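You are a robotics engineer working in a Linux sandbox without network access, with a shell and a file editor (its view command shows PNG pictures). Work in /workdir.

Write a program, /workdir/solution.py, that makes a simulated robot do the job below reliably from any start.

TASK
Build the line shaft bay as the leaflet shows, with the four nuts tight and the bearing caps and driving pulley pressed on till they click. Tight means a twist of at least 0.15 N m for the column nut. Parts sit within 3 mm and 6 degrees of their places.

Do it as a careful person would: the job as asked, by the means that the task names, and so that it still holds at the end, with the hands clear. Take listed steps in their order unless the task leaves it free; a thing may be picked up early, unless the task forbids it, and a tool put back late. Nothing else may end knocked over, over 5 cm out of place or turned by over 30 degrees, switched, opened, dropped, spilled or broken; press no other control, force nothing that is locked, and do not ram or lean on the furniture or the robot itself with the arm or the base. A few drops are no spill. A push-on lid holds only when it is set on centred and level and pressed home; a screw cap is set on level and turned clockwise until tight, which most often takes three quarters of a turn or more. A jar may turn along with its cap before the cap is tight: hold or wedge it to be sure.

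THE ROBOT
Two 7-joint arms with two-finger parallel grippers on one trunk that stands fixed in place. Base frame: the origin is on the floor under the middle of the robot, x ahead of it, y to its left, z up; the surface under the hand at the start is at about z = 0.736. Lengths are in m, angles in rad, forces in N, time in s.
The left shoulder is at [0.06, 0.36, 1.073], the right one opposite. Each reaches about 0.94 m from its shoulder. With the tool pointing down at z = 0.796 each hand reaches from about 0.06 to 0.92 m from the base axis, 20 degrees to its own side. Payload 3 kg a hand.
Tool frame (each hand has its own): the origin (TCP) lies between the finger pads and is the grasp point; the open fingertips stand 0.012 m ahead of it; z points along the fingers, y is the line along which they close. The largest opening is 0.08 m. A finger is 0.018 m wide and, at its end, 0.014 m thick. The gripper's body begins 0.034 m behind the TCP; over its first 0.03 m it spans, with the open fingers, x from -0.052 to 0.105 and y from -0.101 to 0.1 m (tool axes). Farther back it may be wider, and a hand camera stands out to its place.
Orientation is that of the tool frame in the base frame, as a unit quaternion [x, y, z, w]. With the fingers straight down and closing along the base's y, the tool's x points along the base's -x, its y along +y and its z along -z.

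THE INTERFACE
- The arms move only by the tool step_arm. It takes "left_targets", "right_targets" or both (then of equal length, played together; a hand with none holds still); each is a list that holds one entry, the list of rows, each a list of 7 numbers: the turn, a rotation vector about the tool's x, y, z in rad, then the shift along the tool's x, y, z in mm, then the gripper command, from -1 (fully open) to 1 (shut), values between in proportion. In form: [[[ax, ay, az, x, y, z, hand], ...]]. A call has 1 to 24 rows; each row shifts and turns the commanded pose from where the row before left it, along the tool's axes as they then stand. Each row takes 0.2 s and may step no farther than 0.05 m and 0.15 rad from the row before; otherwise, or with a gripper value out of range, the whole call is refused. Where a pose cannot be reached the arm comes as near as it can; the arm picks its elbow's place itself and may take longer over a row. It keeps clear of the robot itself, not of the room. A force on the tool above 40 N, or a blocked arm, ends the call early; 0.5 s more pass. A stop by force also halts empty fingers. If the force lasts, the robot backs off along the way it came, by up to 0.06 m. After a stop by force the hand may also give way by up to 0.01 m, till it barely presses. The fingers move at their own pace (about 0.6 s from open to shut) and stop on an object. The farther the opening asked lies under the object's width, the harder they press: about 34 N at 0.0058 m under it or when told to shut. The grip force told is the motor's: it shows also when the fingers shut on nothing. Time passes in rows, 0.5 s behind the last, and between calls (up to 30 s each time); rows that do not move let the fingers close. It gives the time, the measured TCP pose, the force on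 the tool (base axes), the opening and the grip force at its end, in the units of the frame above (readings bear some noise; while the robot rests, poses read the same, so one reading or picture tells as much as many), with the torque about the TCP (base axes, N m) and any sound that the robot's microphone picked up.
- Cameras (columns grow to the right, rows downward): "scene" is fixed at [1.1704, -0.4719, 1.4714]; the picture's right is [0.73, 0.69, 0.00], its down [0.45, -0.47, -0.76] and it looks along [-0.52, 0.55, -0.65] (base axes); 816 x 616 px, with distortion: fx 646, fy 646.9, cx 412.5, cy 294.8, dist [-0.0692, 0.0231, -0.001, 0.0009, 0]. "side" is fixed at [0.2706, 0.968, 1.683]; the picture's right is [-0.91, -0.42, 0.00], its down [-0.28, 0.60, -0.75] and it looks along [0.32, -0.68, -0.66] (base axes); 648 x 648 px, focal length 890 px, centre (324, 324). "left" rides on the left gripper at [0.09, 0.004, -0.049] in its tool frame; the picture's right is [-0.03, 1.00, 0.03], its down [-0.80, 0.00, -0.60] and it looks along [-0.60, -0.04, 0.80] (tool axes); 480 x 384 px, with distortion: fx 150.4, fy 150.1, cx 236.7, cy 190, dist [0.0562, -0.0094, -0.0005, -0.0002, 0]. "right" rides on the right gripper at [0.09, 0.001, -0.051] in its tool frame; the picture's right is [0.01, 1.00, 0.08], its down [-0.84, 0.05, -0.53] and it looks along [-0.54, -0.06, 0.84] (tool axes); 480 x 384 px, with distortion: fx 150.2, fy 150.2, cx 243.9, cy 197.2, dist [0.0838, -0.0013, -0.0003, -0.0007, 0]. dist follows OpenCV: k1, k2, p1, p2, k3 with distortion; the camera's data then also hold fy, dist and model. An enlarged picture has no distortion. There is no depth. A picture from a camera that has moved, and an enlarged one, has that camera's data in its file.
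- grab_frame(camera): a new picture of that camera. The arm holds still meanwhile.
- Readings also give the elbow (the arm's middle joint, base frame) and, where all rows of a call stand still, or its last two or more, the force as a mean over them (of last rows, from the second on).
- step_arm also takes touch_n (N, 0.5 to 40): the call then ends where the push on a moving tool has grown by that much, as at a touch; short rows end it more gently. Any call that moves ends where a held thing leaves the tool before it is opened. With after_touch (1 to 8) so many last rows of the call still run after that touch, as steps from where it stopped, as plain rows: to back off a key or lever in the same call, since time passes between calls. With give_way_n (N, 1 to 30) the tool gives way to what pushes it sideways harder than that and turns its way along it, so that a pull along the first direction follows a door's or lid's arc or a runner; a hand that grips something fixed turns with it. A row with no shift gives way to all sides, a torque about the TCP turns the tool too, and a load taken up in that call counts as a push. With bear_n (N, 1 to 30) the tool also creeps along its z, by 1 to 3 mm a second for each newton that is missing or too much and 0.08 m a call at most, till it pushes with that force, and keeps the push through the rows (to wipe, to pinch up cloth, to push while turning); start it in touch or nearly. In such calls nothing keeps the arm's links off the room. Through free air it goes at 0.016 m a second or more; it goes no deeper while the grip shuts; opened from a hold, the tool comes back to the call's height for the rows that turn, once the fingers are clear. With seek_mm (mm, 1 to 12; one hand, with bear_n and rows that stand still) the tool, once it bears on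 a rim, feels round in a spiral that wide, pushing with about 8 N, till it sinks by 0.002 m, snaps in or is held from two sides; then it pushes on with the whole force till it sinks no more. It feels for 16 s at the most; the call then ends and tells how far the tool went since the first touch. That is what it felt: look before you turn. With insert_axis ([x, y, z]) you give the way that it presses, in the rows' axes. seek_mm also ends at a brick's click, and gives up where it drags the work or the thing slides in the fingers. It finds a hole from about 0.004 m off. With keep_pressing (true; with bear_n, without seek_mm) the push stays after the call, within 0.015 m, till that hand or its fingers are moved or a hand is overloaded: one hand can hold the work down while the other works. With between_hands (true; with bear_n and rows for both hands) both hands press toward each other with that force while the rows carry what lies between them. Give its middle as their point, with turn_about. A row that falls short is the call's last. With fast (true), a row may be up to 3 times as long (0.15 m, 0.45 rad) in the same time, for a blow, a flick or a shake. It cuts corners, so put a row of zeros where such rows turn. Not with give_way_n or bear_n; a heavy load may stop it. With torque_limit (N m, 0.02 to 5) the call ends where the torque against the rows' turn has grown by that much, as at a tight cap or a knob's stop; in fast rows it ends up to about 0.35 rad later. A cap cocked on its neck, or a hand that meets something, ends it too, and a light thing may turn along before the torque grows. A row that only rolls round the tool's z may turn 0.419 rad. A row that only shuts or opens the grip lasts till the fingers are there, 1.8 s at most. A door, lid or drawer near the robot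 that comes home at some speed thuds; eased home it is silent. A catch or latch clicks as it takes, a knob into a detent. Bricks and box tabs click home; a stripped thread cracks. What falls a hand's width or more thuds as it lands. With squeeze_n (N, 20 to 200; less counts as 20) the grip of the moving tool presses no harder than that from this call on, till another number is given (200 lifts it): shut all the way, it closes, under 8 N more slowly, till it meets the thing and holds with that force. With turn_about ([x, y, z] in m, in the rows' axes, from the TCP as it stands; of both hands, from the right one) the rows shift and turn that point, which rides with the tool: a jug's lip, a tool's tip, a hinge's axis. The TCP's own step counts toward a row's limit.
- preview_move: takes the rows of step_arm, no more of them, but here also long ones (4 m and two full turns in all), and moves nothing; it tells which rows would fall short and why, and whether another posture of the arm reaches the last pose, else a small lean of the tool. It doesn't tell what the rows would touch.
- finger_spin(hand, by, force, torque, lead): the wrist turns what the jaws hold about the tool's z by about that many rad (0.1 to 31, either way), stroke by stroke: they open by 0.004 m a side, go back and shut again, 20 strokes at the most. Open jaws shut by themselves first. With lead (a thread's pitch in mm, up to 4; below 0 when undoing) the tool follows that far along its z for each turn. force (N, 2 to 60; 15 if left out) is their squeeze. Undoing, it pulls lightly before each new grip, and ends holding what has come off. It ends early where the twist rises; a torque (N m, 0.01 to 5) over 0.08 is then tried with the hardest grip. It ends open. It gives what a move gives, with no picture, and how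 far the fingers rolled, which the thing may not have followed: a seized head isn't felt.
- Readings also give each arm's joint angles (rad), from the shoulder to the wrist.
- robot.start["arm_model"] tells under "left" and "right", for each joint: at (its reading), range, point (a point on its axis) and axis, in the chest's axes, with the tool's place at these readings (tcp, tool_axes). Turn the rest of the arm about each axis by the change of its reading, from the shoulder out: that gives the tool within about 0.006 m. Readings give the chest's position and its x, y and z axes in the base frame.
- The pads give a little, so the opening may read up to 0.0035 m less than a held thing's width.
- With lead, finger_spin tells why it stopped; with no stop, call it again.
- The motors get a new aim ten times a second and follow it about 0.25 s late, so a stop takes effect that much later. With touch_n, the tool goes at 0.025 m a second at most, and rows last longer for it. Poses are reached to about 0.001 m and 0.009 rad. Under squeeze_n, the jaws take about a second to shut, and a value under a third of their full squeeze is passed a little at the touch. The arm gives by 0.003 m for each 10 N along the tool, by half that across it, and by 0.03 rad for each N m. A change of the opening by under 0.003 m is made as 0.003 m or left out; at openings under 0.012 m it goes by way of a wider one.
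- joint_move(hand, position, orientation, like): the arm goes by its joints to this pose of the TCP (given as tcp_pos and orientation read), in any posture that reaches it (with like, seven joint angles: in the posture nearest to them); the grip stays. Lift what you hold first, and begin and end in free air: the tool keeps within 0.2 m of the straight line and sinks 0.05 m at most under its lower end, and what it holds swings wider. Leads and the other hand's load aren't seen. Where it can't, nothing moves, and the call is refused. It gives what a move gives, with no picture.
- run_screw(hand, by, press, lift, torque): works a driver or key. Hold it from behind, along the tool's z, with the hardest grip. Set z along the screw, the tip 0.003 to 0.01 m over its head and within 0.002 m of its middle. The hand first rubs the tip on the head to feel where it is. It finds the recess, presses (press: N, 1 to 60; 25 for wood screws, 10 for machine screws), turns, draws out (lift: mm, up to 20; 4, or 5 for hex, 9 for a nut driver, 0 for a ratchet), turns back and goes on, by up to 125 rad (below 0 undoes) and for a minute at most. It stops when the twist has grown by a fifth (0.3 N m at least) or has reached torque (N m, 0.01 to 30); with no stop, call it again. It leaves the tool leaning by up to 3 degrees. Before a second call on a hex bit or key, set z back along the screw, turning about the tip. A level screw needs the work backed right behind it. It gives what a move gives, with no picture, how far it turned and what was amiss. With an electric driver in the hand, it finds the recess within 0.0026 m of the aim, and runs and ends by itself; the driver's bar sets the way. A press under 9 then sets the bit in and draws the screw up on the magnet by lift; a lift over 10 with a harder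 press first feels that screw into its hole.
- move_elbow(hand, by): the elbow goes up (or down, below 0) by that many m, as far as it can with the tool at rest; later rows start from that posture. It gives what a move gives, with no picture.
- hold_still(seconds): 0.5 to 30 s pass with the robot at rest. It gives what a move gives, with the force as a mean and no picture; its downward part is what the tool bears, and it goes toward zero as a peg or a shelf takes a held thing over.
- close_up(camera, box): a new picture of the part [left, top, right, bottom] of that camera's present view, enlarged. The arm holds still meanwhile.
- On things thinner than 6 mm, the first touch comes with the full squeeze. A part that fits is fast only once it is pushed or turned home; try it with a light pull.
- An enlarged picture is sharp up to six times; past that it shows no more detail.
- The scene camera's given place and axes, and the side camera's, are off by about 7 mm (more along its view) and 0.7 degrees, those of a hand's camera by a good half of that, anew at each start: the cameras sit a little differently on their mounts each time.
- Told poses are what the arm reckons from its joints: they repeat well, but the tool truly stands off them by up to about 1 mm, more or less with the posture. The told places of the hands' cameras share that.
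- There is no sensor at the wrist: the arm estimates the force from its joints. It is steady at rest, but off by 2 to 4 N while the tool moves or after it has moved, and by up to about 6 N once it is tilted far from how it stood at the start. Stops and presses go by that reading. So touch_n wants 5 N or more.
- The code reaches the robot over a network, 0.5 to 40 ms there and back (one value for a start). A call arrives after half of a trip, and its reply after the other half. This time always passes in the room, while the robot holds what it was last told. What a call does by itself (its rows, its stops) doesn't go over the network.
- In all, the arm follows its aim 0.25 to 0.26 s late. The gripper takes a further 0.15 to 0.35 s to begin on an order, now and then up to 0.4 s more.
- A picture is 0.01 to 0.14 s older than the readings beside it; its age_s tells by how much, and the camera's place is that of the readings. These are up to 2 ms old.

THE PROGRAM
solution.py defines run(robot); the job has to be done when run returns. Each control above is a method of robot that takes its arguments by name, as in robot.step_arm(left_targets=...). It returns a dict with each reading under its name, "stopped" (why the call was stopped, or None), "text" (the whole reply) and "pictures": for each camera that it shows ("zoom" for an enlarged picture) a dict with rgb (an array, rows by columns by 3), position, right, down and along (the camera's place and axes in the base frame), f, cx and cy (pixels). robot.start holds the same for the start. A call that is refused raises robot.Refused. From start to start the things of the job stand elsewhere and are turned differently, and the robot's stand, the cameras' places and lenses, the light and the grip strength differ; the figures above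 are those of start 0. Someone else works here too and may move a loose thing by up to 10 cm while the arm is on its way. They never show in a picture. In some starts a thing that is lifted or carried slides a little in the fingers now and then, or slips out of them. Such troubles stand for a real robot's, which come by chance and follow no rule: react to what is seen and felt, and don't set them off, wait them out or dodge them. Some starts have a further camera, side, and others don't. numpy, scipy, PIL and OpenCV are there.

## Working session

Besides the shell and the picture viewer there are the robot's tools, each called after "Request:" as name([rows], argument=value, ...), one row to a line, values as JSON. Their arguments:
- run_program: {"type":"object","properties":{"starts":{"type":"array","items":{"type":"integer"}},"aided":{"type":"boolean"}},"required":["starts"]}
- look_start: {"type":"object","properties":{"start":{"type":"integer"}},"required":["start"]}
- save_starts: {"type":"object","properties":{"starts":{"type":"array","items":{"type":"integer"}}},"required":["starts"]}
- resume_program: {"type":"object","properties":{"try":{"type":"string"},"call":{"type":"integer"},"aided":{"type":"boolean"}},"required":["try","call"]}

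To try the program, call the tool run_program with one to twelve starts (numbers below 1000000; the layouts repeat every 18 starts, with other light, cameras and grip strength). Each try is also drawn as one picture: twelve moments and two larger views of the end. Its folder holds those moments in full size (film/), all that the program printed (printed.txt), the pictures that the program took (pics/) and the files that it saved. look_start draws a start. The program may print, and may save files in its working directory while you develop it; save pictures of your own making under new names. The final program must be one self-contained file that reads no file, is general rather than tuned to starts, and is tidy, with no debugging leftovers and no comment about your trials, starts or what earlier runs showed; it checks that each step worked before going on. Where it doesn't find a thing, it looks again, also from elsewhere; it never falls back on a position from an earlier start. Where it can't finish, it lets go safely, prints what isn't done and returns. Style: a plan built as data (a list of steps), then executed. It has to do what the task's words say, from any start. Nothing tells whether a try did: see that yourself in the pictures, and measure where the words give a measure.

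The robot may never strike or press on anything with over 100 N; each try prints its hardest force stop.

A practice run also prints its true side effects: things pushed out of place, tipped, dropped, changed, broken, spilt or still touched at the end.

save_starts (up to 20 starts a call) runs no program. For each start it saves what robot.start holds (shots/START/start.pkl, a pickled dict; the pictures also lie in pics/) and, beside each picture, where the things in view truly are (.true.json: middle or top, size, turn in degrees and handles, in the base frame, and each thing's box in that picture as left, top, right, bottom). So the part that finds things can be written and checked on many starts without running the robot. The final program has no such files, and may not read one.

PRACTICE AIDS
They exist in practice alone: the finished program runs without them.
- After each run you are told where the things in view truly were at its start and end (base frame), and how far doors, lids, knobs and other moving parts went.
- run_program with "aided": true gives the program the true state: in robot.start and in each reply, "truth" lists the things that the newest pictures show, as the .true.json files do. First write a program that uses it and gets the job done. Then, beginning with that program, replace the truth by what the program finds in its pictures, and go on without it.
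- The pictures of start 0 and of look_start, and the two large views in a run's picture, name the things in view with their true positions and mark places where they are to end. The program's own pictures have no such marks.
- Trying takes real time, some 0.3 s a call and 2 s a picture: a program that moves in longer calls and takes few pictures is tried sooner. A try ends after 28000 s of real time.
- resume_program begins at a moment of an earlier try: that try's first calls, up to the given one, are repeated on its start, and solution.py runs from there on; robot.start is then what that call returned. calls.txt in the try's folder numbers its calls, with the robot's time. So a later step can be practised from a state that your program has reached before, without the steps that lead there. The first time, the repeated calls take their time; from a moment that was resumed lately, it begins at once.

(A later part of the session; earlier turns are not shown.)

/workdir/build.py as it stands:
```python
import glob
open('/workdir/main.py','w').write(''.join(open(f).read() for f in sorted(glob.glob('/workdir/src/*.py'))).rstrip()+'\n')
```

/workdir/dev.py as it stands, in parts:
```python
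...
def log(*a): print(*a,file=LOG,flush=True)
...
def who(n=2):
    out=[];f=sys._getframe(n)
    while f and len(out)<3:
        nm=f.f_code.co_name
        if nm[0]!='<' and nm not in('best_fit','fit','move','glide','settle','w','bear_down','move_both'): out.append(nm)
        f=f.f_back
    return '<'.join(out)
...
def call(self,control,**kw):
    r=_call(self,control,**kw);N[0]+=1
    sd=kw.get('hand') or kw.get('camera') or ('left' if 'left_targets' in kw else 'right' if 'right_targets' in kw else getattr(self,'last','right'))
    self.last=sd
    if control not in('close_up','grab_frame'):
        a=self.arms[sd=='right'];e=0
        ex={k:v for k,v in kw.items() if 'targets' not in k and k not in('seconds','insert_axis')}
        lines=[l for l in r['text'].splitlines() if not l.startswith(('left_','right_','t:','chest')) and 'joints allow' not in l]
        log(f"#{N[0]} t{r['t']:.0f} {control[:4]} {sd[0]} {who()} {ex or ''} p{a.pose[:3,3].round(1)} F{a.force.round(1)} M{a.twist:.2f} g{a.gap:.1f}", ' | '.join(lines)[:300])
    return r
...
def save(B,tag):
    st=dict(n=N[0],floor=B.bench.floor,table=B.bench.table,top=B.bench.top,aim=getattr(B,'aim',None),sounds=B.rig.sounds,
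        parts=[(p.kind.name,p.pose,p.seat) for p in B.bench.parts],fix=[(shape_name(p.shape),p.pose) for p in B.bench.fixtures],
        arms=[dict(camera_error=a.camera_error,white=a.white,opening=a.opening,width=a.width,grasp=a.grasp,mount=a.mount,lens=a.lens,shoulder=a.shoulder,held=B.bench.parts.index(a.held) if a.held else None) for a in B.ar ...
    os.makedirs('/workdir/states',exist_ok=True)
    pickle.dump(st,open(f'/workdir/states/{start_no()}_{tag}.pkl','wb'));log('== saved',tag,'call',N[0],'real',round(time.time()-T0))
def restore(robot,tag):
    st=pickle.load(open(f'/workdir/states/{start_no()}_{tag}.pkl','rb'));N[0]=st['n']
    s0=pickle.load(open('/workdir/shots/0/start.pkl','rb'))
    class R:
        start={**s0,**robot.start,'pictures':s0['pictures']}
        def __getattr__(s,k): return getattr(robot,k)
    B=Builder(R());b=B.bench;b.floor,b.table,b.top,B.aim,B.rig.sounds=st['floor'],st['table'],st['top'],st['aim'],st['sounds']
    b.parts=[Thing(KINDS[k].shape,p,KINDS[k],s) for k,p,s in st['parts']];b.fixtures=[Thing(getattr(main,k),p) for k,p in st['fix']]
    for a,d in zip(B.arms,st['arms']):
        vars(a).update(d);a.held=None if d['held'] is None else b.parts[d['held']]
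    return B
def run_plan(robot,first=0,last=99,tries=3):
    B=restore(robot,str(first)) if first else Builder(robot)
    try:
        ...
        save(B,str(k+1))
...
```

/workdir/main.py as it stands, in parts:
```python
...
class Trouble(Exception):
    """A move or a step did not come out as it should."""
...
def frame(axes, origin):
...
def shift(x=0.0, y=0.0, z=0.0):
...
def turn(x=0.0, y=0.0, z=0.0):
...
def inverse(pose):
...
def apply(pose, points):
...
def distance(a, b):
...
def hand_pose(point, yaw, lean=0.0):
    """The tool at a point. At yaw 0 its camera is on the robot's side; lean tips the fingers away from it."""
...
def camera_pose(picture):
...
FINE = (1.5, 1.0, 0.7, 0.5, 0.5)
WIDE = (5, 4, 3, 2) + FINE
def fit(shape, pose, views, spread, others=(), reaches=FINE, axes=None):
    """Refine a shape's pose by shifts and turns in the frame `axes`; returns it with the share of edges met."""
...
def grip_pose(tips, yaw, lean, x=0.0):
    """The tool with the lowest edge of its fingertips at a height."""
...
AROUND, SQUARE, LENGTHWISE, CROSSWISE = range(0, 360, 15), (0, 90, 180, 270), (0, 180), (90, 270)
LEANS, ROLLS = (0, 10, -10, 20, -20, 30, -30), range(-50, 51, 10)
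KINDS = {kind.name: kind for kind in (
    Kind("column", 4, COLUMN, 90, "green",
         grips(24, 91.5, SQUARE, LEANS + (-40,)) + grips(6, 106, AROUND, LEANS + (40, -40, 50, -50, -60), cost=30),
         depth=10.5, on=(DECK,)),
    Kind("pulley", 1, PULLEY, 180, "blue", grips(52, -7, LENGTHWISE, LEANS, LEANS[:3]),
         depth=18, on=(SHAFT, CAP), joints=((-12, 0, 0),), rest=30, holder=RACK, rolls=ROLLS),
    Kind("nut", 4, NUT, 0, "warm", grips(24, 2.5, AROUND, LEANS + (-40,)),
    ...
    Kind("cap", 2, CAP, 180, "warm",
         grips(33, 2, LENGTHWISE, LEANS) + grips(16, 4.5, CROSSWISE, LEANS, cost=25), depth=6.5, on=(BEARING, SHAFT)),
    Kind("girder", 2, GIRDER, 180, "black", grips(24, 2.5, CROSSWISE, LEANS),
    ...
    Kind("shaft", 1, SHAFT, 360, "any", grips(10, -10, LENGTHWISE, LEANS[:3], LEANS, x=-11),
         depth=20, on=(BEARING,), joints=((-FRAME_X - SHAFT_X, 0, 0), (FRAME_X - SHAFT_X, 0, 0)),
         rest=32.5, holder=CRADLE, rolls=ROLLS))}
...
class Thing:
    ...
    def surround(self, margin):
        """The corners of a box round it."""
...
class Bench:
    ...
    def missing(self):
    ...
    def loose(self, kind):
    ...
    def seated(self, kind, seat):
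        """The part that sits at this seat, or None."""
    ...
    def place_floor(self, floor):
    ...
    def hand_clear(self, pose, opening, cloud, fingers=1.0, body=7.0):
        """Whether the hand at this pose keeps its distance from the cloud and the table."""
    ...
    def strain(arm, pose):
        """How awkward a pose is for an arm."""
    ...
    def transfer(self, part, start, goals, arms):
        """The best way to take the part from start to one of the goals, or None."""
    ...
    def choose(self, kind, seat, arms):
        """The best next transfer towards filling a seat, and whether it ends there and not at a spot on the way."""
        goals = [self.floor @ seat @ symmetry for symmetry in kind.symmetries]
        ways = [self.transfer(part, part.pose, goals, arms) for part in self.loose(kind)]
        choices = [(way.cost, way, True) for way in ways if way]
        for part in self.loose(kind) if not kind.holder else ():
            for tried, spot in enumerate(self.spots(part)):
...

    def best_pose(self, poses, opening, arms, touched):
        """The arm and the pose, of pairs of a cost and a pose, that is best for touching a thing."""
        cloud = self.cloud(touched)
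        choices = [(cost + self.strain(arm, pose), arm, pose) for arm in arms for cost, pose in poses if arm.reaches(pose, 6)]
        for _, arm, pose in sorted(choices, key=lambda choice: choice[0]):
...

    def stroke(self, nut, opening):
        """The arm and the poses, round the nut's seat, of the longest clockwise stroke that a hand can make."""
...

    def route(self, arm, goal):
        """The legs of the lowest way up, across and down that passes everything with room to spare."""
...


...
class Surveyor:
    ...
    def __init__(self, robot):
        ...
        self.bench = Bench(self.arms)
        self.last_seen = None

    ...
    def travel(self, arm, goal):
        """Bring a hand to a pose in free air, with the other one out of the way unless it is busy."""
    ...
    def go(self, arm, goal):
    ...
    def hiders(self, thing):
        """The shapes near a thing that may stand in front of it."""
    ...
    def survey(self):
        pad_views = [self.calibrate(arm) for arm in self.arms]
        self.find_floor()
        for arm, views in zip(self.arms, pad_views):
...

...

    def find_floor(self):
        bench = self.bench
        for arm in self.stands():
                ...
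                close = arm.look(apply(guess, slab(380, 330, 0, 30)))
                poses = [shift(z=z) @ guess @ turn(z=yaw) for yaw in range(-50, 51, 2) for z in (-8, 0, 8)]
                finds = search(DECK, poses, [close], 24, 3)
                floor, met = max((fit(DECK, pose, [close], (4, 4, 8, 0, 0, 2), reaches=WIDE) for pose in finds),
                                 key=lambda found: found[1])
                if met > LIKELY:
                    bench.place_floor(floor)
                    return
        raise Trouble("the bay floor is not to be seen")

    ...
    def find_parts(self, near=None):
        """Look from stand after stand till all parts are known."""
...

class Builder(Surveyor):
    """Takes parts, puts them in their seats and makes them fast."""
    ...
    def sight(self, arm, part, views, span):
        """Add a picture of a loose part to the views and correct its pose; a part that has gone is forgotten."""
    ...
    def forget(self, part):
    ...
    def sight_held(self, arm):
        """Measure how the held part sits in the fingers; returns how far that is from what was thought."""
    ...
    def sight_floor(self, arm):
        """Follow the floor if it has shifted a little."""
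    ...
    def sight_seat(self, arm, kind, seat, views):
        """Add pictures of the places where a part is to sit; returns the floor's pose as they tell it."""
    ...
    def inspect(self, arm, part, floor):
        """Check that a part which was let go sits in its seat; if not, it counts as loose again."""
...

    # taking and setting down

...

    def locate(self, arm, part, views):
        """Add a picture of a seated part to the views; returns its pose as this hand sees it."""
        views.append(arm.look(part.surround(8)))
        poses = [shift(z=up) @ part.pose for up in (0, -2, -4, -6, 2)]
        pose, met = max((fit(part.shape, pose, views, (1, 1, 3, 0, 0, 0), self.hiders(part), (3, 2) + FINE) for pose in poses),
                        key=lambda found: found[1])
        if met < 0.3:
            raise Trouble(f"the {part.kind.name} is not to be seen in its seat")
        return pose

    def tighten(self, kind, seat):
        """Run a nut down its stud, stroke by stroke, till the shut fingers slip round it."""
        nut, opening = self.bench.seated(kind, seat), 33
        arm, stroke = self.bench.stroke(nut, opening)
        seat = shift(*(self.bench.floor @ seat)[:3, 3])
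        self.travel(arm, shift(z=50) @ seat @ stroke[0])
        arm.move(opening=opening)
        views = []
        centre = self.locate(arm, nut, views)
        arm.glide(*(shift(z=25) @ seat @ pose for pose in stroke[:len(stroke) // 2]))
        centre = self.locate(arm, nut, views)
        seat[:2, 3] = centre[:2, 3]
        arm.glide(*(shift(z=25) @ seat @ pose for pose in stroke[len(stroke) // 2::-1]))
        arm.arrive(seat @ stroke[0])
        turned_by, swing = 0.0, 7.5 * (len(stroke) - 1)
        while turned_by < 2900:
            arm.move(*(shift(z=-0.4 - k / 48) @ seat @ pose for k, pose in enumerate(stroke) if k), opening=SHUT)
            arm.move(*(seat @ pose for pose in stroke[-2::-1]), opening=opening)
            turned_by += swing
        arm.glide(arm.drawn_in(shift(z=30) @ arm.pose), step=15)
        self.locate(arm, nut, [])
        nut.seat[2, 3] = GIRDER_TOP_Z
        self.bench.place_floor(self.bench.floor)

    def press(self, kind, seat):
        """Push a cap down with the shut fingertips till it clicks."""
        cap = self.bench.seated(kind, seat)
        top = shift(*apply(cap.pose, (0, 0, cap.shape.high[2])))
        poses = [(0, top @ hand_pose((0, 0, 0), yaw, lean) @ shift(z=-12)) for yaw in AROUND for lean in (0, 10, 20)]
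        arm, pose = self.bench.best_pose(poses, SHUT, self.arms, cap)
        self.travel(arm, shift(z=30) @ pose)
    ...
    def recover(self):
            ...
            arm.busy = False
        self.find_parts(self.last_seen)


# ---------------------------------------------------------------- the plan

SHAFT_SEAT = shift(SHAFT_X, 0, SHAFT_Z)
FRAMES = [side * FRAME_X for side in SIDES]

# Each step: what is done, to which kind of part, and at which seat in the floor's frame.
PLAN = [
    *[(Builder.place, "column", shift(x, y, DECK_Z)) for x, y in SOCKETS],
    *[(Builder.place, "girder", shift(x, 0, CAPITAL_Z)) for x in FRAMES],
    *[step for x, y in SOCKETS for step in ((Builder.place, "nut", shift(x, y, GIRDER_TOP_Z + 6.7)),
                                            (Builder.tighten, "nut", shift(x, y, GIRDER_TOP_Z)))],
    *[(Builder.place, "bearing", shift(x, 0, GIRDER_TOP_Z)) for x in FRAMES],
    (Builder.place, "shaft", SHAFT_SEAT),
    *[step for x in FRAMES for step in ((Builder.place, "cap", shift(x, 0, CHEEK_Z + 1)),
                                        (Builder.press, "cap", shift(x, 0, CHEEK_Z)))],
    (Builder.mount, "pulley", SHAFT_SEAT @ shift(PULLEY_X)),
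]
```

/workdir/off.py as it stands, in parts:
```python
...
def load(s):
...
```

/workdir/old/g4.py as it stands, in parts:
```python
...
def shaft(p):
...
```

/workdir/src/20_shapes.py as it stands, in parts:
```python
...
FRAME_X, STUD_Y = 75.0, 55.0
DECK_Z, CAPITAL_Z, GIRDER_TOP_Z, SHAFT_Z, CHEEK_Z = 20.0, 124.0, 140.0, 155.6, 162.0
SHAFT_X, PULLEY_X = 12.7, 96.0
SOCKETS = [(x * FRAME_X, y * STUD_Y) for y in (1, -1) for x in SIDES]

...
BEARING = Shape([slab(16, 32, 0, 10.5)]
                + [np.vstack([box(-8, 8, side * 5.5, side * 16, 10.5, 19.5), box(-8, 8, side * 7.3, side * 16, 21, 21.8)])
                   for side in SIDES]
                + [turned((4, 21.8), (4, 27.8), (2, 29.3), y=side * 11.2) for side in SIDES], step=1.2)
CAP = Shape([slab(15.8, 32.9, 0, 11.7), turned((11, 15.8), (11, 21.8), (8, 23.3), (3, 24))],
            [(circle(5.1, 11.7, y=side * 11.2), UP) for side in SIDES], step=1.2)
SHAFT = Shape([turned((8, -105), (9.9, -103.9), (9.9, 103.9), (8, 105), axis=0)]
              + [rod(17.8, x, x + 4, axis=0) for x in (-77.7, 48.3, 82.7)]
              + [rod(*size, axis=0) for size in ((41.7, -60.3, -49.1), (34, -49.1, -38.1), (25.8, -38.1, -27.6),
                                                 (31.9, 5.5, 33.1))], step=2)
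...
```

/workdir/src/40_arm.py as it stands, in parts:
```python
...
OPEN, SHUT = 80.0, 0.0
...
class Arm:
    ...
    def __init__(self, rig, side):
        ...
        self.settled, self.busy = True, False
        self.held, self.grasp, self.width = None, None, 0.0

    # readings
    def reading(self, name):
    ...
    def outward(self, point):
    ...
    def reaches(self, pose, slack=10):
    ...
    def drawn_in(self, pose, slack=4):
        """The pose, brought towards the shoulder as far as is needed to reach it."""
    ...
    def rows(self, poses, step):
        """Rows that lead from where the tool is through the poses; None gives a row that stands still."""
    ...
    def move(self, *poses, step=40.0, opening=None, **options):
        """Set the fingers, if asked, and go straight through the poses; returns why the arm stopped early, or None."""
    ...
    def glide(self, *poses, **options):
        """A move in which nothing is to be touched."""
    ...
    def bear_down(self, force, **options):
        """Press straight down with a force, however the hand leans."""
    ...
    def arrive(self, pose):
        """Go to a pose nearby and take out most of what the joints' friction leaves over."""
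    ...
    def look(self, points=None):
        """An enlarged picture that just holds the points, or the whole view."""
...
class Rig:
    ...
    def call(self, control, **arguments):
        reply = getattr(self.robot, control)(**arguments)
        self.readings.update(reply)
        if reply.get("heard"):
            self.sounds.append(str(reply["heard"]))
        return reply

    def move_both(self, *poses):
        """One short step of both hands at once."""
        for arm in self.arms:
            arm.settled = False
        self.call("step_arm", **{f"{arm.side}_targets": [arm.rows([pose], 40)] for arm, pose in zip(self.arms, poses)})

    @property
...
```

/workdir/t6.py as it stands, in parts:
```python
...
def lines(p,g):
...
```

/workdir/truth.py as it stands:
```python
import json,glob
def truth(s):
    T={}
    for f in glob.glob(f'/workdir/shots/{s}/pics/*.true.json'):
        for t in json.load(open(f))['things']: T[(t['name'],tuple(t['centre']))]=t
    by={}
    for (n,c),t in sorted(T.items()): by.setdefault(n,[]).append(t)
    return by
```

View /workdir/start0/pics/000_scene.png

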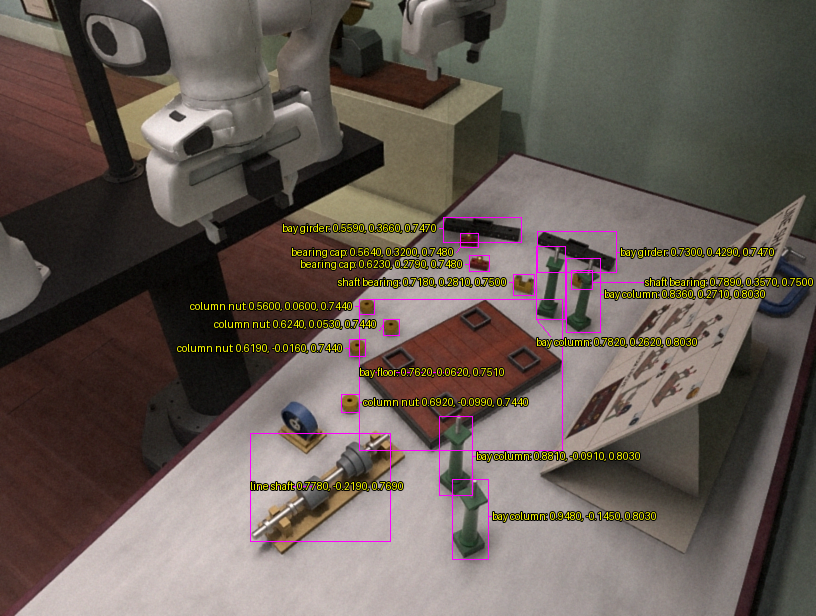

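```bash
cd /workdir && ls runs/019_start1 runs/019_start1/film runs/015_start16 && python -c "
from truth import truth
T=truth(1)
for k,v in T.items(): print(k,len(v),v[0])
"
```

```text
runs/015_start16:
calls.txt
film.png
log.txt
ov
printed.txt
solution.py

runs/019_start1:
calls.txt
film.png
log.txt
ov
printed.txt
solution.pyls: cannot access 'runs/019_start1/film': No such file or directory
```

```bash
cd /workdir && ls shots shots/1 shots/1/pics shots/0/pics; du -sh shots runs data; df -h . | tail -1
```

```text
shots:
0
1
10
1008
11
12
13
14
15
16
17
18
19
2
20
21
22
23
3
4
42
43
44
45
46
47
5
5041
6
66
67
68
69
7
70
71
8
9

shots/0/pics:
000_left.json
000_left.png
000_left.true.json
000_right.json
000_right.png
000_right.true.json
000_scene.json
000_scene.png
000_scene.true.json
000_side.json
000_side.png
000_side.true.json

shots/1:
pics
start.pkl

shots/1/pics:
000_left.json
000_left.png
000_left.true.json
000_right.json
000_right.png
000_right.true.json
000_scene.json
000_scene.png
000_scene.true.json
000_side.json
000_side.png
000_side.true.json
209M	shots
124M	runs
50M	data
/dev/vda        252G  1.9G   80G   3% /
```

```bash
cd /workdir && python -c "
from truth import truth
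T=truth(1)
for k,v in T.items(): print(k,len(v),v[0])
"; cat runs/019_start1/printed.txt | head -30
```

```text
bay column 4 {'name': 'bay column', 'centre': [0.788, -0.302, 0.805], 'size': [0.028, 0.028, 0.134], 'yaw': -71.0, 'tilt': 0, 'foot_top_z': [0.738, 0.872], 'box': [35, 218, 104, 274]}
bay floor 1 {'name': 'bay floor', 'centre': [0.807, -0.135, 0.753], 'size': [0.25, 0.176, 0.03], 'yaw': -106.0, 'tilt': 0, 'foot_top_z': [0.738, 0.768], 'box': [96, 194, 207, 255]}
bay girder 2 {'name': 'bay girder', 'centre': [0.77, 0.234, 0.749], 'size': [0.024, 0.146, 0.023], 'yaw': -99.0, 'tilt': 0, 'foot_top_z': [0.738, 0.761], 'box': [274, 197, 301, 237]}
bearing cap 2 {'name': 'bearing cap', 'centre': [0.661, 0.099, 0.75], 'size': [0.016, 0.033, 0.024], 'yaw': -80.0, 'tilt': 0, 'foot_top_z': [0.738, 0.762], 'box': [234, 180, 243, 194]}
column nut 4 {'name': 'column nut', 'centre': [0.561, -0.047, 0.746], 'size': [0.024, 0.024, 0.016], 'yaw': -101.0, 'tilt': 0, 'foot_top_z': [0.738, 0.754], 'box': [154, 138, 171, 153]}
line shaft 1 {'name': 'line shaft', 'centre': [0.711, -0.425, 0.771], 'size': [0.042, 0.042, 0.21], 'yaw': 172.0, 'tilt': 90, 'foot_top_z': [0.746, 0.795], 'box': [-12, 202, 60, 224]}
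shaft bearing 2 {'name': 'shaft bearing', 'centre': [0.571, 0.089, 0.753], 'size': [0.016, 0.032, 0.03], 'yaw': 80.0, 'tilt': 0, 'foot_top_z': [0.738, 0.767], 'box': [228, 142, 238, 162]}
!! 21 pulley 1195 no hand can get at the shaft
!! 21 pulley 1196 no hand can get at the shaft
!! 21 pulley 1196 no hand can get at the shaft
```

View /workdir/runs/019_start1/film.png

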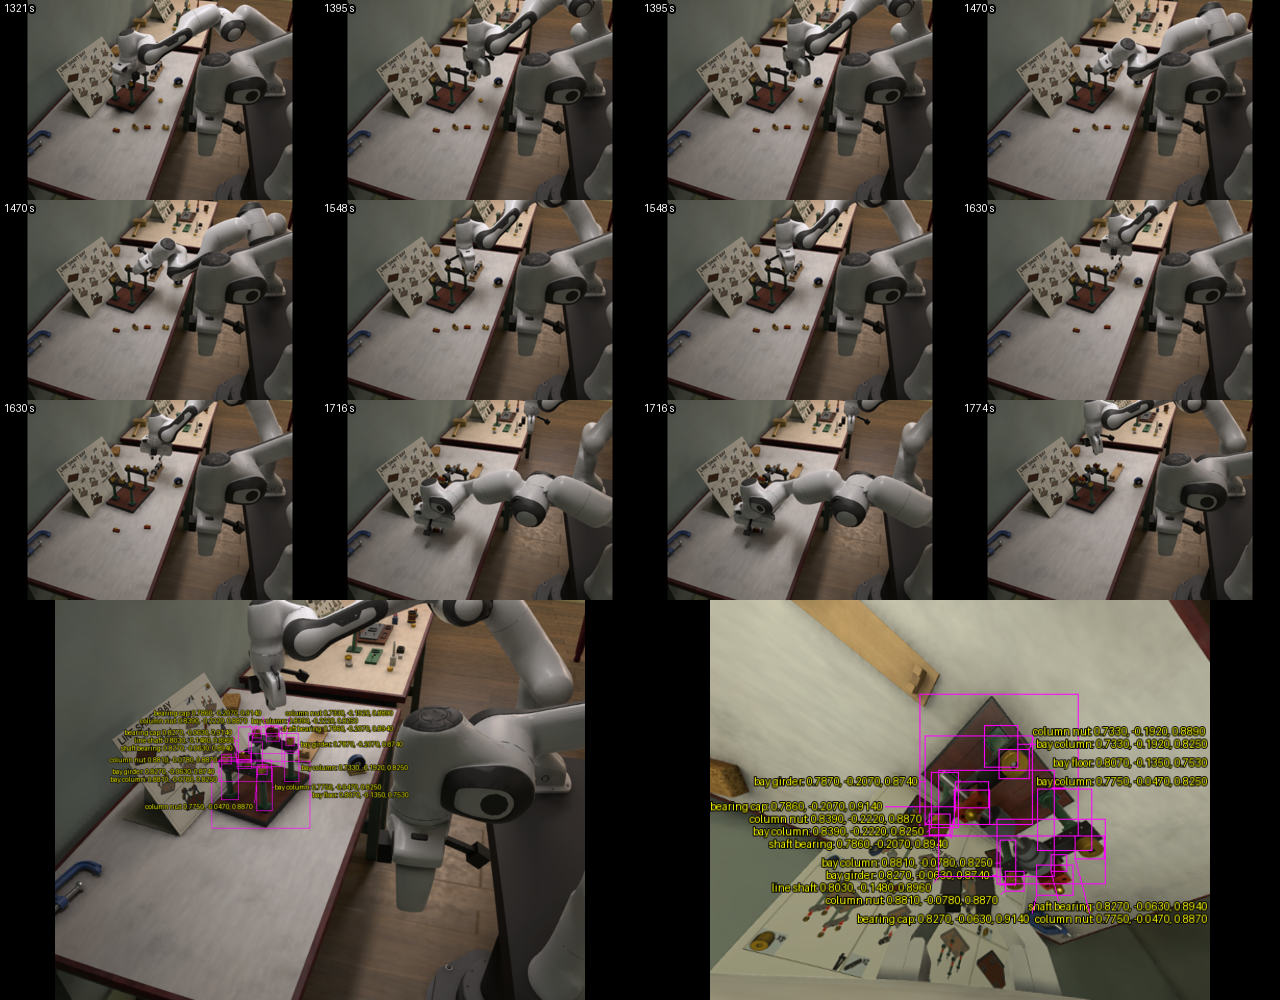

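```bash
cd /workdir && python - <<'E'
import re
def sub(f,a,b,n=1):
    s=open(f).read(); assert a in s,(f,a); open(f,'w').write(s.replace(a,b) if n==0 else s.replace(a,b,n))
sub('src/20_shapes.py','20.0, 124.0, 140.0, 155.6, 162.0','20.0, 124.6, 141.0, 157.6, 163.5')
sub('src/20_shapes.py','SOCKETS = [','SHAFT_SEAT = shift(SHAFT_X, 0, SHAFT_Z)\nSOCKETS = [')
sub('src/50_bench.py','depth=18, on=(SHAFT, CAP)','depth=18, on=(SHAFT,)')
sub('src/50_bench.py','on=(BEARING, SHAFT)','on=(BEARING,)')
sub('src/40_arm.py','''        reply = getattr(self.robot, control)(**arguments)
''','''        try:
            reply = getattr(self.robot, control)(**arguments)
        except self.robot.Refused as refusal:
            raise Trouble(f"{control} was refused: {refusal}") from refusal
''')
s=open('src/50_bench.py').read()
a=s.index('    def stroke(');b=s.index('    def route(')
s=s[:a]+'''    def stroke(self, nut, seat, opening):
        """The arm and the poses, round the nut's seat, of the longest clockwise stroke that a hand can make."""
        cloud, strokes = self.cloud(nut), []
        for arm, lean in itertools.product(self.arms, (0, 10, -20, -30, -40)):
            rolls = np.arange(-196, 108, NOTCH)[::-arm.sign]
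            poses = [grip_pose(6, arm.outward(seat[:3, 3]) + arm.sign * roll, lean) for roll in rolls]
            for free, run in itertools.groupby(poses, lambda pose: arm.reaches(seat @ pose, 9)
                                               and self.hand_clear(seat @ pose, opening, cloud)):
                run = list(run)
                if free and len(run) > 5:
                    slack = min(arm.slack(seat @ pose) for pose in run)
                    strokes.append((NOTCH * len(run) / (3 if lean else 1) - abs(lean) / 3 + min(slack, 100) / 10, arm, run))
        if not strokes:
            raise Trouble("no hand can get round the nut")
        return max(strokes, key=lambda stroke: stroke[0])[1:]

'''+s[b:]
s=s.replace('''LEANS, ROLLS = (0''','''NOTCH = 7.5     # the turn from one pose of a stroke to the next
LEANS, ROLLS = (0''')
s=s.replace('''        ways = [self.transfer(part, part.pose, goals, arms) for part in self.loose(kind)]
        choices = [(way.cost, way, True) for way in ways if way]
        for part in self.loose(kind) if not kind.holder else ():''','''        parts = [part for part in self.loose(kind) if distance(part.pose, goals[0]) < 30] or self.loose(kind)
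        ways = [self.transfer(part, part.pose, goals, arms) for part in parts]
        choices = [(way.cost, way, True) for way in ways if way]
        for part in parts if not kind.holder else ():''')
open('src/50_bench.py','w').write(s)

s=open('src/70_skills.py').read()
a=s.index('    # taking and setting down')
s=s[:a]+'''    def locate(self, arm, part, views):
        """Add a picture of a seated part to the views; returns its pose as this hand sees it."""
        views.append(arm.look(part.surround(8)))
        poses = [shift(z=up) @ part.pose for up in (0, -2, -4, -6, 2)]
        pose, met = max((fit(part.shape, pose, views, (1, 1, 3, 0, 0, 0), self.hiders(part), (3, 2) + FINE) for pose in poses),
                        key=lambda found: found[1])
        if met < 0.3:
            raise Trouble(f"the {part.kind.name} is not to be seen in its seat")
        return pose

    # taking and setting down

    def take(self, way):
        arm, part, grip, views = way.arm, way.part, way.grip, []
        self.travel(arm, shift(z=80) @ part.pose @ grip.pose)
        arm.move(opening=way.opening)
        self.sight(arm, part, views, 9)
        arm.glide(arm.drawn_in(shift(z=35) @ part.pose @ grip.pose))
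        self.sight(arm, part, views, 3)
        arm.arrive(part.pose @ grip.pose)
        arm.move(opening=SHUT)
        arm.width = grip.width
        if not arm.grips_part:
            self.forget(part)
            raise Trouble(f"the fingers missed the {part.kind.name}")
        arm.held, arm.grasp, arm.errand = part, inverse(arm.pose) @ part.pose, (part.pose, way.goal)
        arm.grasp[1, 3] = 0
        arm.glide(shift(z=25) @ arm.pose, step=10)
        self.sight_held(arm)

    def release(self, arm, pose, seat=None):
        part, arm.held = arm.held, None
        part.pose, part.seat = pose, seat
        arm.move(opening=arm.width + 7)
        arm.glide(arm.drawn_in(shift(z=45) @ arm.pose), step=15)
        return part

    def set_down(self, arm, spot):
        self.travel(arm, shift(z=25) @ spot @ inverse(arm.grasp))
        self.sight_held(arm)
        rest = spot @ inverse(arm.grasp)
        arm.glide(shift(z=15) @ rest, shift(z=5) @ rest, step=10)
        arm.move(shift(z=-2) @ rest, step=2, touch_n=6)
        self.release(arm, spot)

    def fetch(self, kind, seat, arms):
        """Get a part into a hand that reaches the seat with it; returns the arm and the seat as the part will lie."""
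        for _ in range(3):
            way, direct = self.bench.choose(kind, seat, arms)
            self.take(way)
            if direct:
                self.rig.sounds.clear()
                return way.arm, inverse(self.bench.floor) @ way.goal
            self.set_down(way.arm, way.goal)
        raise Trouble(f"no hand can bring a {kind.name} to its place")

    # the steps of the plan

    def place(self, kind, seat):
        """Lower a part into its seat and push it home; returns the part."""
        arm, seat = self.fetch(kind, seat, self.arms)
        bench, views = self.bench, []
        self.travel(arm, shift(z=kind.depth + 50) @ bench.floor @ seat @ inverse(arm.grasp) @ shift(y=30))
        self.sight_floor(arm)
        floor = self.sight_seat(arm, kind, seat, views)
        arm.glide(arm.drawn_in(shift(z=kind.depth + 10) @ floor @ seat @ inverse(arm.grasp)), step=20)
        self.sight_held(arm)
        floor = self.sight_seat(arm, kind, seat, views)
        home = floor @ seat @ inverse(arm.grasp)
        arm.arrive(shift(z=kind.depth + 2) @ home)
        arm.move(shift(z=-0.5) @ home, step=3, touch_n=7)
        for options in ({}, {"seek_mm": 2}):
            arm.bear_down(12, **options)
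            if arm.pose[2, 3] < home[2, 3] + 2:
                part = self.release(arm, bench.floor @ seat, seat)
                self.inspect(arm, part, floor)
                return part
        raise Trouble(f"the {kind.name} does not go into its seat")

    def screw_on(self, kind, seat):
        """Set a nut on its stud and turn it, stroke by stroke, till it bears the twist that is asked for."""
        nut, opening = self.bench.seated(kind, seat) or self.place(kind, shift(z=6) @ seat), 33
        axis, views = shift(*(self.bench.floor @ seat)[:3, 3]), []
        arm, stroke = self.bench.stroke(nut, axis, opening)
        aside = stroke[:min(len(stroke) // 2, 12) + 1:3]
        self.travel(arm, shift(z=50) @ axis @ aside[-1])
        arm.move(opening=opening)
        self.locate(arm, nut, views)
        arm.glide(*(arm.drawn_in(shift(z=25) @ axis @ pose) for pose in aside[::-1]))
        axis[:2, 3] = self.locate(arm, nut, views)[:2, 3]
        arm.arrive(axis @ stroke[0])
        poses, arm.width = [axis @ pose for pose in stroke[:-4:3] + stroke[-4:]], 24
        for _ in range(int(2600 / NOTCH / (len(stroke) - 1)) + 3):
            arm.glide(*(shift(z=-0.8) @ pose for pose in poses), opening=SHUT)
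            if not arm.grips_part:
                self.forget(nut)
                raise Trouble("the nut is not on its stud")
            loaded = arm.twist
            arm.move(opening=opening)
            if loaded - arm.twist > TIGHT:
                arm.glide(arm.drawn_in(shift(z=30) @ arm.pose), step=15)
                nut.pose, nut.seat = self.bench.floor @ seat, seat
                self.locate(arm, nut, [])
                return
            arm.glide(*poses[::-1])
        raise Trouble("the nut does not come tight")

    def snap_on(self, kind, seat):
        """Set a cap on its bearing and push it down with the shut fingertips till it clicks."""
        cap = self.bench.seated(kind, seat) or self.place(kind, shift(z=1) @ seat)
        top = shift(*apply(cap.pose, (0, 0, cap.shape.high[2])))
        poses = [top @ hand_pose((0, 0, 0), yaw, lean) @ shift(z=-12) for yaw in AROUND for lean in (0, 10, 20)]
        arm, pose = self.bench.best_pose(poses, SHUT, self.arms, cap)
        self.travel(arm, shift(z=30) @ pose)
        pose = self.locate(arm, cap, []) @ inverse(cap.pose) @ pose
        arm.move(opening=SHUT)
        arm.arrive(shift(z=3) @ pose)
        for force in (20, 28, 36):
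            if not self.rig.clicked:
                arm.bear_down(force)
        arm.glide(arm.drawn_in(shift(z=30) @ pose), step=15)
        if not self.rig.clicked:
            raise Trouble("the cap did not click")

    def slide_on(self, arm, kind, seat):
        """Slide the pulley onto the shaft's end; returns the pulley."""
        seat = shift(-25) @ self.fetch(kind, shift(25) @ seat, [arm])[1]
        bench, views = self.bench, []
        self.travel(arm, bench.floor @ shift(45, 0, 70) @ seat @ inverse(arm.grasp))
        floor = self.sight_seat(arm, kind, seat, views)
        arm.glide(arm.drawn_in(floor @ shift(30, 0, 38) @ seat @ inverse(arm.grasp)), step=20)
        floor = self.sight_seat(arm, kind, seat, views)
        self.sight_held(arm)
        home, axis = floor @ seat @ inverse(arm.grasp), floor[:3, 0]
        arm.glide(shift(*axis * 26) @ home, step=15)
        arm.arrive(shift(*axis * 21) @ home)
        arm.move(shift(*-axis) @ home, step=3, touch_n=7)
        self.squeeze(12)
        if (arm.pose - home)[:3, 3] @ axis > 8:
            arm.glide(shift(*axis * 26) @ home, step=5)
            raise Trouble("the pulley does not go onto the shaft")
        return self.release(arm, bench.floor @ seat, seat)

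    def touch_end(self, arm, part, end, opening):
        """Put the side of the fingertips against an end of the shaft; the end's x points along the shaft."""
        bench, views = self.bench, []
        poses = [bench.floor @ end @ turn(x=roll) @ hand_pose((0, 0, 0), 0, lean) @ shift(9, 0, -9)
                 for roll in ROLLS for lean in (0, 15, 30)]
        pose = inverse(bench.floor @ end) @ bench.best_pose(poses, opening, [arm], part)[1]
        self.travel(arm, bench.floor @ end @ shift(-30, 0, 50) @ pose)
        arm.move(opening=opening)
        floor = self.sight_seat(arm, KINDS["pulley"], end @ shift(20), views)
        arm.glide(floor @ end @ shift(-25, 0, 20) @ pose, step=20)
        floor = self.sight_seat(arm, KINDS["pulley"], end @ shift(20), views)
        arm.glide(floor @ end @ shift(-8) @ pose, step=10)
        arm.arrive(floor @ end @ shift(-0.5) @ pose)

    def squeeze(self, force):
        """Press both hands towards each other along the shaft, up to a force or a click, and ease off again."""
        axis, gone = self.bench.floor[:3, 0], 0.0
        back, front = self.arms
        while gone < 14 and not self.rig.clicked and (front.force - back.force) @ axis / 2 < force:
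            self.rig.close_in(0.8 * axis)
            gone += 0.8
        self.rig.close_in(-0.15 * max(0, (front.force - back.force) @ axis / 2) * axis)

    def press_on(self, kind, seat):
        """Put the pulley on and press it till it clicks, with the other hand behind the shaft's far end."""
        back, front = self.arms
        self.touch_end(back, self.bench.seated(KINDS["shaft"], SHAFT_SEAT), SHAFT_SEAT @ shift(SHAFT.low[0]), SHUT)
        back.busy = True
        pulley = self.bench.seated(kind, seat) or self.slide_on(front, kind, seat)
        if not self.rig.clicked:
            self.touch_end(front, pulley, seat @ shift(11.5) @ turn(z=180), 12)
            self.squeeze(33)
        self.rig.close_in(-8 * self.bench.floor[:3, 0])
        back.busy = False
        if not self.rig.clicked:
            raise Trouble("the pulley did not click")

    # after a trouble

    def let_go(self):
        """Lift the hands off the work and put back what they hold."""
        for arm in self.arms:
            if arm.held and not arm.grips_part:
                arm.held.pose = min(arm.errand, key=lambda pose: distance(pose, arm.pose @ arm.grasp))
                arm.held = None
            if arm.pose[2, 3] < self.bench.table + 220:
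                arm.move(arm.drawn_in(shift(z=40) @ arm.pose), step=10, opening=None if arm.held else arm.gap + 8)
            arm.busy = False
        for arm in self.arms:
            if arm.held:
                self.set_down(arm, arm.errand[0])

    def recover(self):
        """Get ready for another attempt: empty the hands and look for what is missing."""
        self.let_go()
        if self.floor_moved:
            self.find_floor(0)
        self.find_parts(self.last_seen)


'''
open('src/70_skills.py','w').write(s)

sub('src/40_arm.py','''    def move_both(self, *poses):
        """One short step of both hands at once."""
        for arm in self.arms:
            arm.settled = False
        self.call("step_arm", **{f"{arm.side}_targets": [arm.rows([pose], 40)] for arm, pose in zip(self.arms, poses)})
''','''    def close_in(self, step):
        """Shift the left hand by a short step and, at the same time, the right one against it."""
        targets = {}
        for arm in self.arms:
            arm.settled = False
            targets[f"{arm.side}_targets"] = [arm.rows([shift(*arm.sign * step) @ arm.pose], 40)]
        self.call("step_arm", **targets)
''')
sub('src/40_arm.py','''        self.held, self.grasp, self.width = None, None, 0.0
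''','''        self.held, self.width = None, 0.0
        self.grasp = None       # the held part's pose in the tool frame
        self.errand = ()        # where it was taken and where it is to go
''')
sub('src/50_bench.py','''        """The arm and the pose, of pairs of a cost and a pose, that is best for touching a thing."""''','''        """Which of the arms and which of the poses are best for touching a thing."""''')
sub('src/50_bench.py','[(cost + self.strain(arm, pose), arm, pose) for arm in arms for cost, pose in poses if','[(self.strain(arm, pose), arm, pose) for arm in arms for pose in poses if')
sub('src/60_survey.py','self.last_seen = None','self.last_seen, self.floor_moved = None, False')
sub('src/60_survey.py','self.find_floor()','self.find_floor(8)')
sub('src/60_survey.py','''    def find_floor(self):
''','''    def find_floor(self, doubt):
        """Find the bay floor; the table's height may be off by doubt."""
''')
sub('src/60_survey.py','for z in (-8, 0, 8)]','for z in {-doubt, 0, doubt}]')
sub('src/60_survey.py','(4, 4, 8, 0, 0, 2), reaches=WIDE','(4, 4, doubt, 0, 0, 2), reaches=WIDE')
sub('src/60_survey.py','''                    bench.place_floor(floor)
''','''                    bench.place_floor(floor)
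                    self.floor_moved = False
''')
sub('src/70_skills.py','class Builder(Surveyor):','TIGHT = 0.17    # N m; a little over the twist that a nut has to bear\n\n\nclass Builder(Surveyor):')
open('src/80_plan.py','w').write('''# ---------------------------------------------------------------- the plan

FRAMES = {"left": -FRAME_X, "right": FRAME_X}
CORNERS = {f"{row} {side}": (x, y) for row, y in (("far", STUD_Y), ("near", -STUD_Y)) for side, x in FRAMES.items()}

# Each step: its name, what is done, and to which kind of part at which seat in the floor's frame.
PLAN = [
    ("finding the parts", Builder.survey),
    *[(f"{name} column", Builder.place, KINDS["column"], shift(x, y, DECK_Z)) for name, (x, y) in CORNERS.items()],
    *[(f"{name} girder", Builder.place, KINDS["girder"], shift(x, 0, CAPITAL_Z)) for name, x in FRAMES.items()],
    *[(f"{name} nut", Builder.screw_on, KINDS["nut"], shift(x, y, GIRDER_TOP_Z)) for name, (x, y) in CORNERS.items()],
    *[(f"{name} bearing", Builder.place, KINDS["bearing"], shift(x, 0, GIRDER_TOP_Z)) for name, x in FRAMES.items()],
    ("line shaft", Builder.place, KINDS["shaft"], SHAFT_SEAT),
    *[(f"{name} cap", Builder.snap_on, KINDS["cap"], shift(x, 0, CHEEK_Z)) for name, x in FRAMES.items()],
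    ("driving pulley", Builder.press_on, KINDS["pulley"], SHAFT_SEAT @ shift(PULLEY_X)),
]
ATTEMPTS = 5


def attempt(name, action, recover):
    """Try an action till it works, a few times at the most; returns whether it did."""
    for number in range(ATTEMPTS):
        try:
            if number:
                recover()
            action()
            return True
        except Trouble as trouble:
            print(f"{name}: {trouble}")
    return False


def execute(builder, plan):
    """Work through the plan as far as it goes; returns the names of the steps that are left."""
    for index, (name, action, *arguments) in enumerate(plan):
        if not attempt(name, lambda: action(builder, *arguments), builder.recover if arguments else builder.let_go):
            return [step[0] for step in plan[index:]]
    return []


def run(robot):
    builder = Builder(robot)
    left = execute(builder, PLAN)
    attempt("clearing the hands", builder.withdraw, builder.let_go)
    print(f"Not done: {', '.join(left)}." if left else "The line shaft bay is built.")
''')
sub('src/70_skills.py','''        self.find_parts(self.last_seen)
''','''        self.find_parts(self.last_seen)

    def withdraw(self):
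        self.let_go()
        for arm in self.arms:
            self.go(arm, self.home(arm))
''')

s=open('dev.py').read()
s=s[:s.index('def run_plan')]+'''def run_plan(robot,first=0,last=99):
    import traceback
    B=restore(robot,str(first)) if first else Builder(robot)
    def pr(*a): log('!!',*a);print(N[0],*a)
    main.print=pr
    try:
        for k,step in list(enumerate(PLAN))[first:last]:
            if k: save(B,str(k))
            log('=====',k,step[0])
            if execute(B,[step]): pr('FAILED',k);break
        attempt('clear',B.withdraw,B.let_go)
    except Exception: pr(traceback.format_exc())
    print('calls',N[0],'real',round(time.time()-T0));log('END')
    return B
'''
s=s.replace("aim=getattr(B,'aim',None),","").replace("B.aim,B.rig.sounds=st['floor'],st['table'],st['top'],st['aim'],","B.rig.sounds=st['floor'],st['table'],st['top'],").replace("'move_both'","'close_in','attempt','execute','run_plan','run'")
s=s.replace("""        log(f"#{N[0]} t""","""        if 'left_targets' in kw and 'right_targets' in kw: lines.append(f"R p{self.arms[1].pose[:3,3].round(1)} F{self.arms[1].force.round(1)} g{self.arms[1].gap:.1f}")
        log(f"#{N[0]} t""")
s=s.replace("""g{a.gap:.1f}",""","""g{a.gap:.1f}/{a.reading('gripper_force'):.0f}",""")
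open('dev.py','w').write(s)
E
python build.py && python -c "import main" && cat > t15.py <<'E'
# pulley places in all layouts from the scene picture
import pickle,numpy as np,cv2
from truth import truth
from main import camera_pose
out={}
for s in range(18):
    st=pickle.load(open(f'shots/{s}/start.pkl','rb'));T=truth(s);f=T['bay floor'][0];z=f['foot_top_z'][0]*1000;sh=T['line shaft'][0]['centre']
    res=[]
    for cam in ('scene','side'):
        if cam not in st['pictures']: continue
        p=st['pictures'][cam];C=camera_pose(p);h=cv2.cvtColor(p['rgb'].astype(np.float32)/255,cv2.COLOR_RGB2HSV)
        m=((h[...,0]>195)&(h[...,0]<245)&(h[...,1]>.35)&(h[...,2]>.12)).astype(np.uint8);m=cv2.morphologyEx(m,cv2.MORPH_OPEN,np.ones((3,3)));m=cv2.dilate(m,np.ones((7,7)))
        n,l,stt,c=cv2.connectedComponentsWithStats(m)
        for i in range(1,n):
            u,v=stt[i,0]+stt[i,2]/2,stt[i,1]+stt[i,3]/2
            r=C[:3,:3]@[(u-p['cx'])/p['f'],(v-p['cy'])/p['f'],1];P=C[:3,3]+r*(z+30-C[2,3])/r[2]
            if stt[i,4]>300 and 480<P[0]<1000 and abs(P[1])<600: res.append((cam,int(P[0]),int(P[1]),int(stt[i,4])))
    print(s,'floor',f['centre'][:2],f['yaw'],'shaft',sh[:2],res)
E
python t15.py
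```

```text
0 floor [0.762, 0.062] -100.0 shaft [0.778, -0.219] [('scene', 672, -166, 660)]
1 floor [0.807, -0.135] -106.0 shaft [0.711, -0.425] [('side', 546, -286, 593)]
2 floor [0.79, 0.14] -73.0 shaft [0.826, -0.127] [('side', 631, -82, 1153)]
3 floor [0.779, -0.114] -100.0 shaft [0.728, -0.445] [('scene', 621, -418, 727), ('side', 598, -413, 626)]
4 floor [0.784, 0.012] -76.0 shaft [0.76, -0.291] []
5 floor [0.769, -0.215] -97.0 shaft [0.66, -0.471] [('scene', 569, -298, 496), ('side', 563, -291, 498)]
6 floor [0.751, -0.05] -85.0 shaft [0.746, -0.325] [('scene', 625, -235, 722), ('side', 627, -251, 983)]
7 floor [0.733, -0.265] -114.0 shaft [0.629, -0.583] [('side', 514, -418, 380)]
8 floor [0.774, 0.131] -81.0 shaft [0.809, -0.161] []
9 floor [0.738, -0.06] -80.0 shaft [0.703, -0.392] [('scene', 595, -288, 1202), ('side', 616, -327, 379)]
10 floor [0.738, -0.098] -89.0 shaft [0.695, -0.36] [('scene', 622, -402, 826)]
11 floor [0.745, -0.092] -73.0 shaft [0.715, -0.445] [('scene', 628, -335, 1021)]
12 floor [0.802, 0.139] -94.0 shaft [0.811, -0.175] [('scene', 627, -133, 404), ('side', 653, -151, 511)]
13 floor [0.75, -0.132] -79.0 shaft [0.672, -0.419] [('scene', 570, -341, 775)]
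14 floor [0.759, -0.131] -94.0 shaft [0.692, -0.404] [('side', 596, -321, 872)]
15 floor [0.717, -0.124] -109.0 shaft [0.669, -0.456] [('side', 538, -358, 363)]
16 floor [0.719, -0.096] -93.0 shaft [0.699, -0.441] [('scene', 562, -336, 326)]
17 floor [0.717, -0.168] -90.0 shaft [0.697, -0.425] [('scene', 603, -366, 532), ('side', 595, -382, 381)]
```

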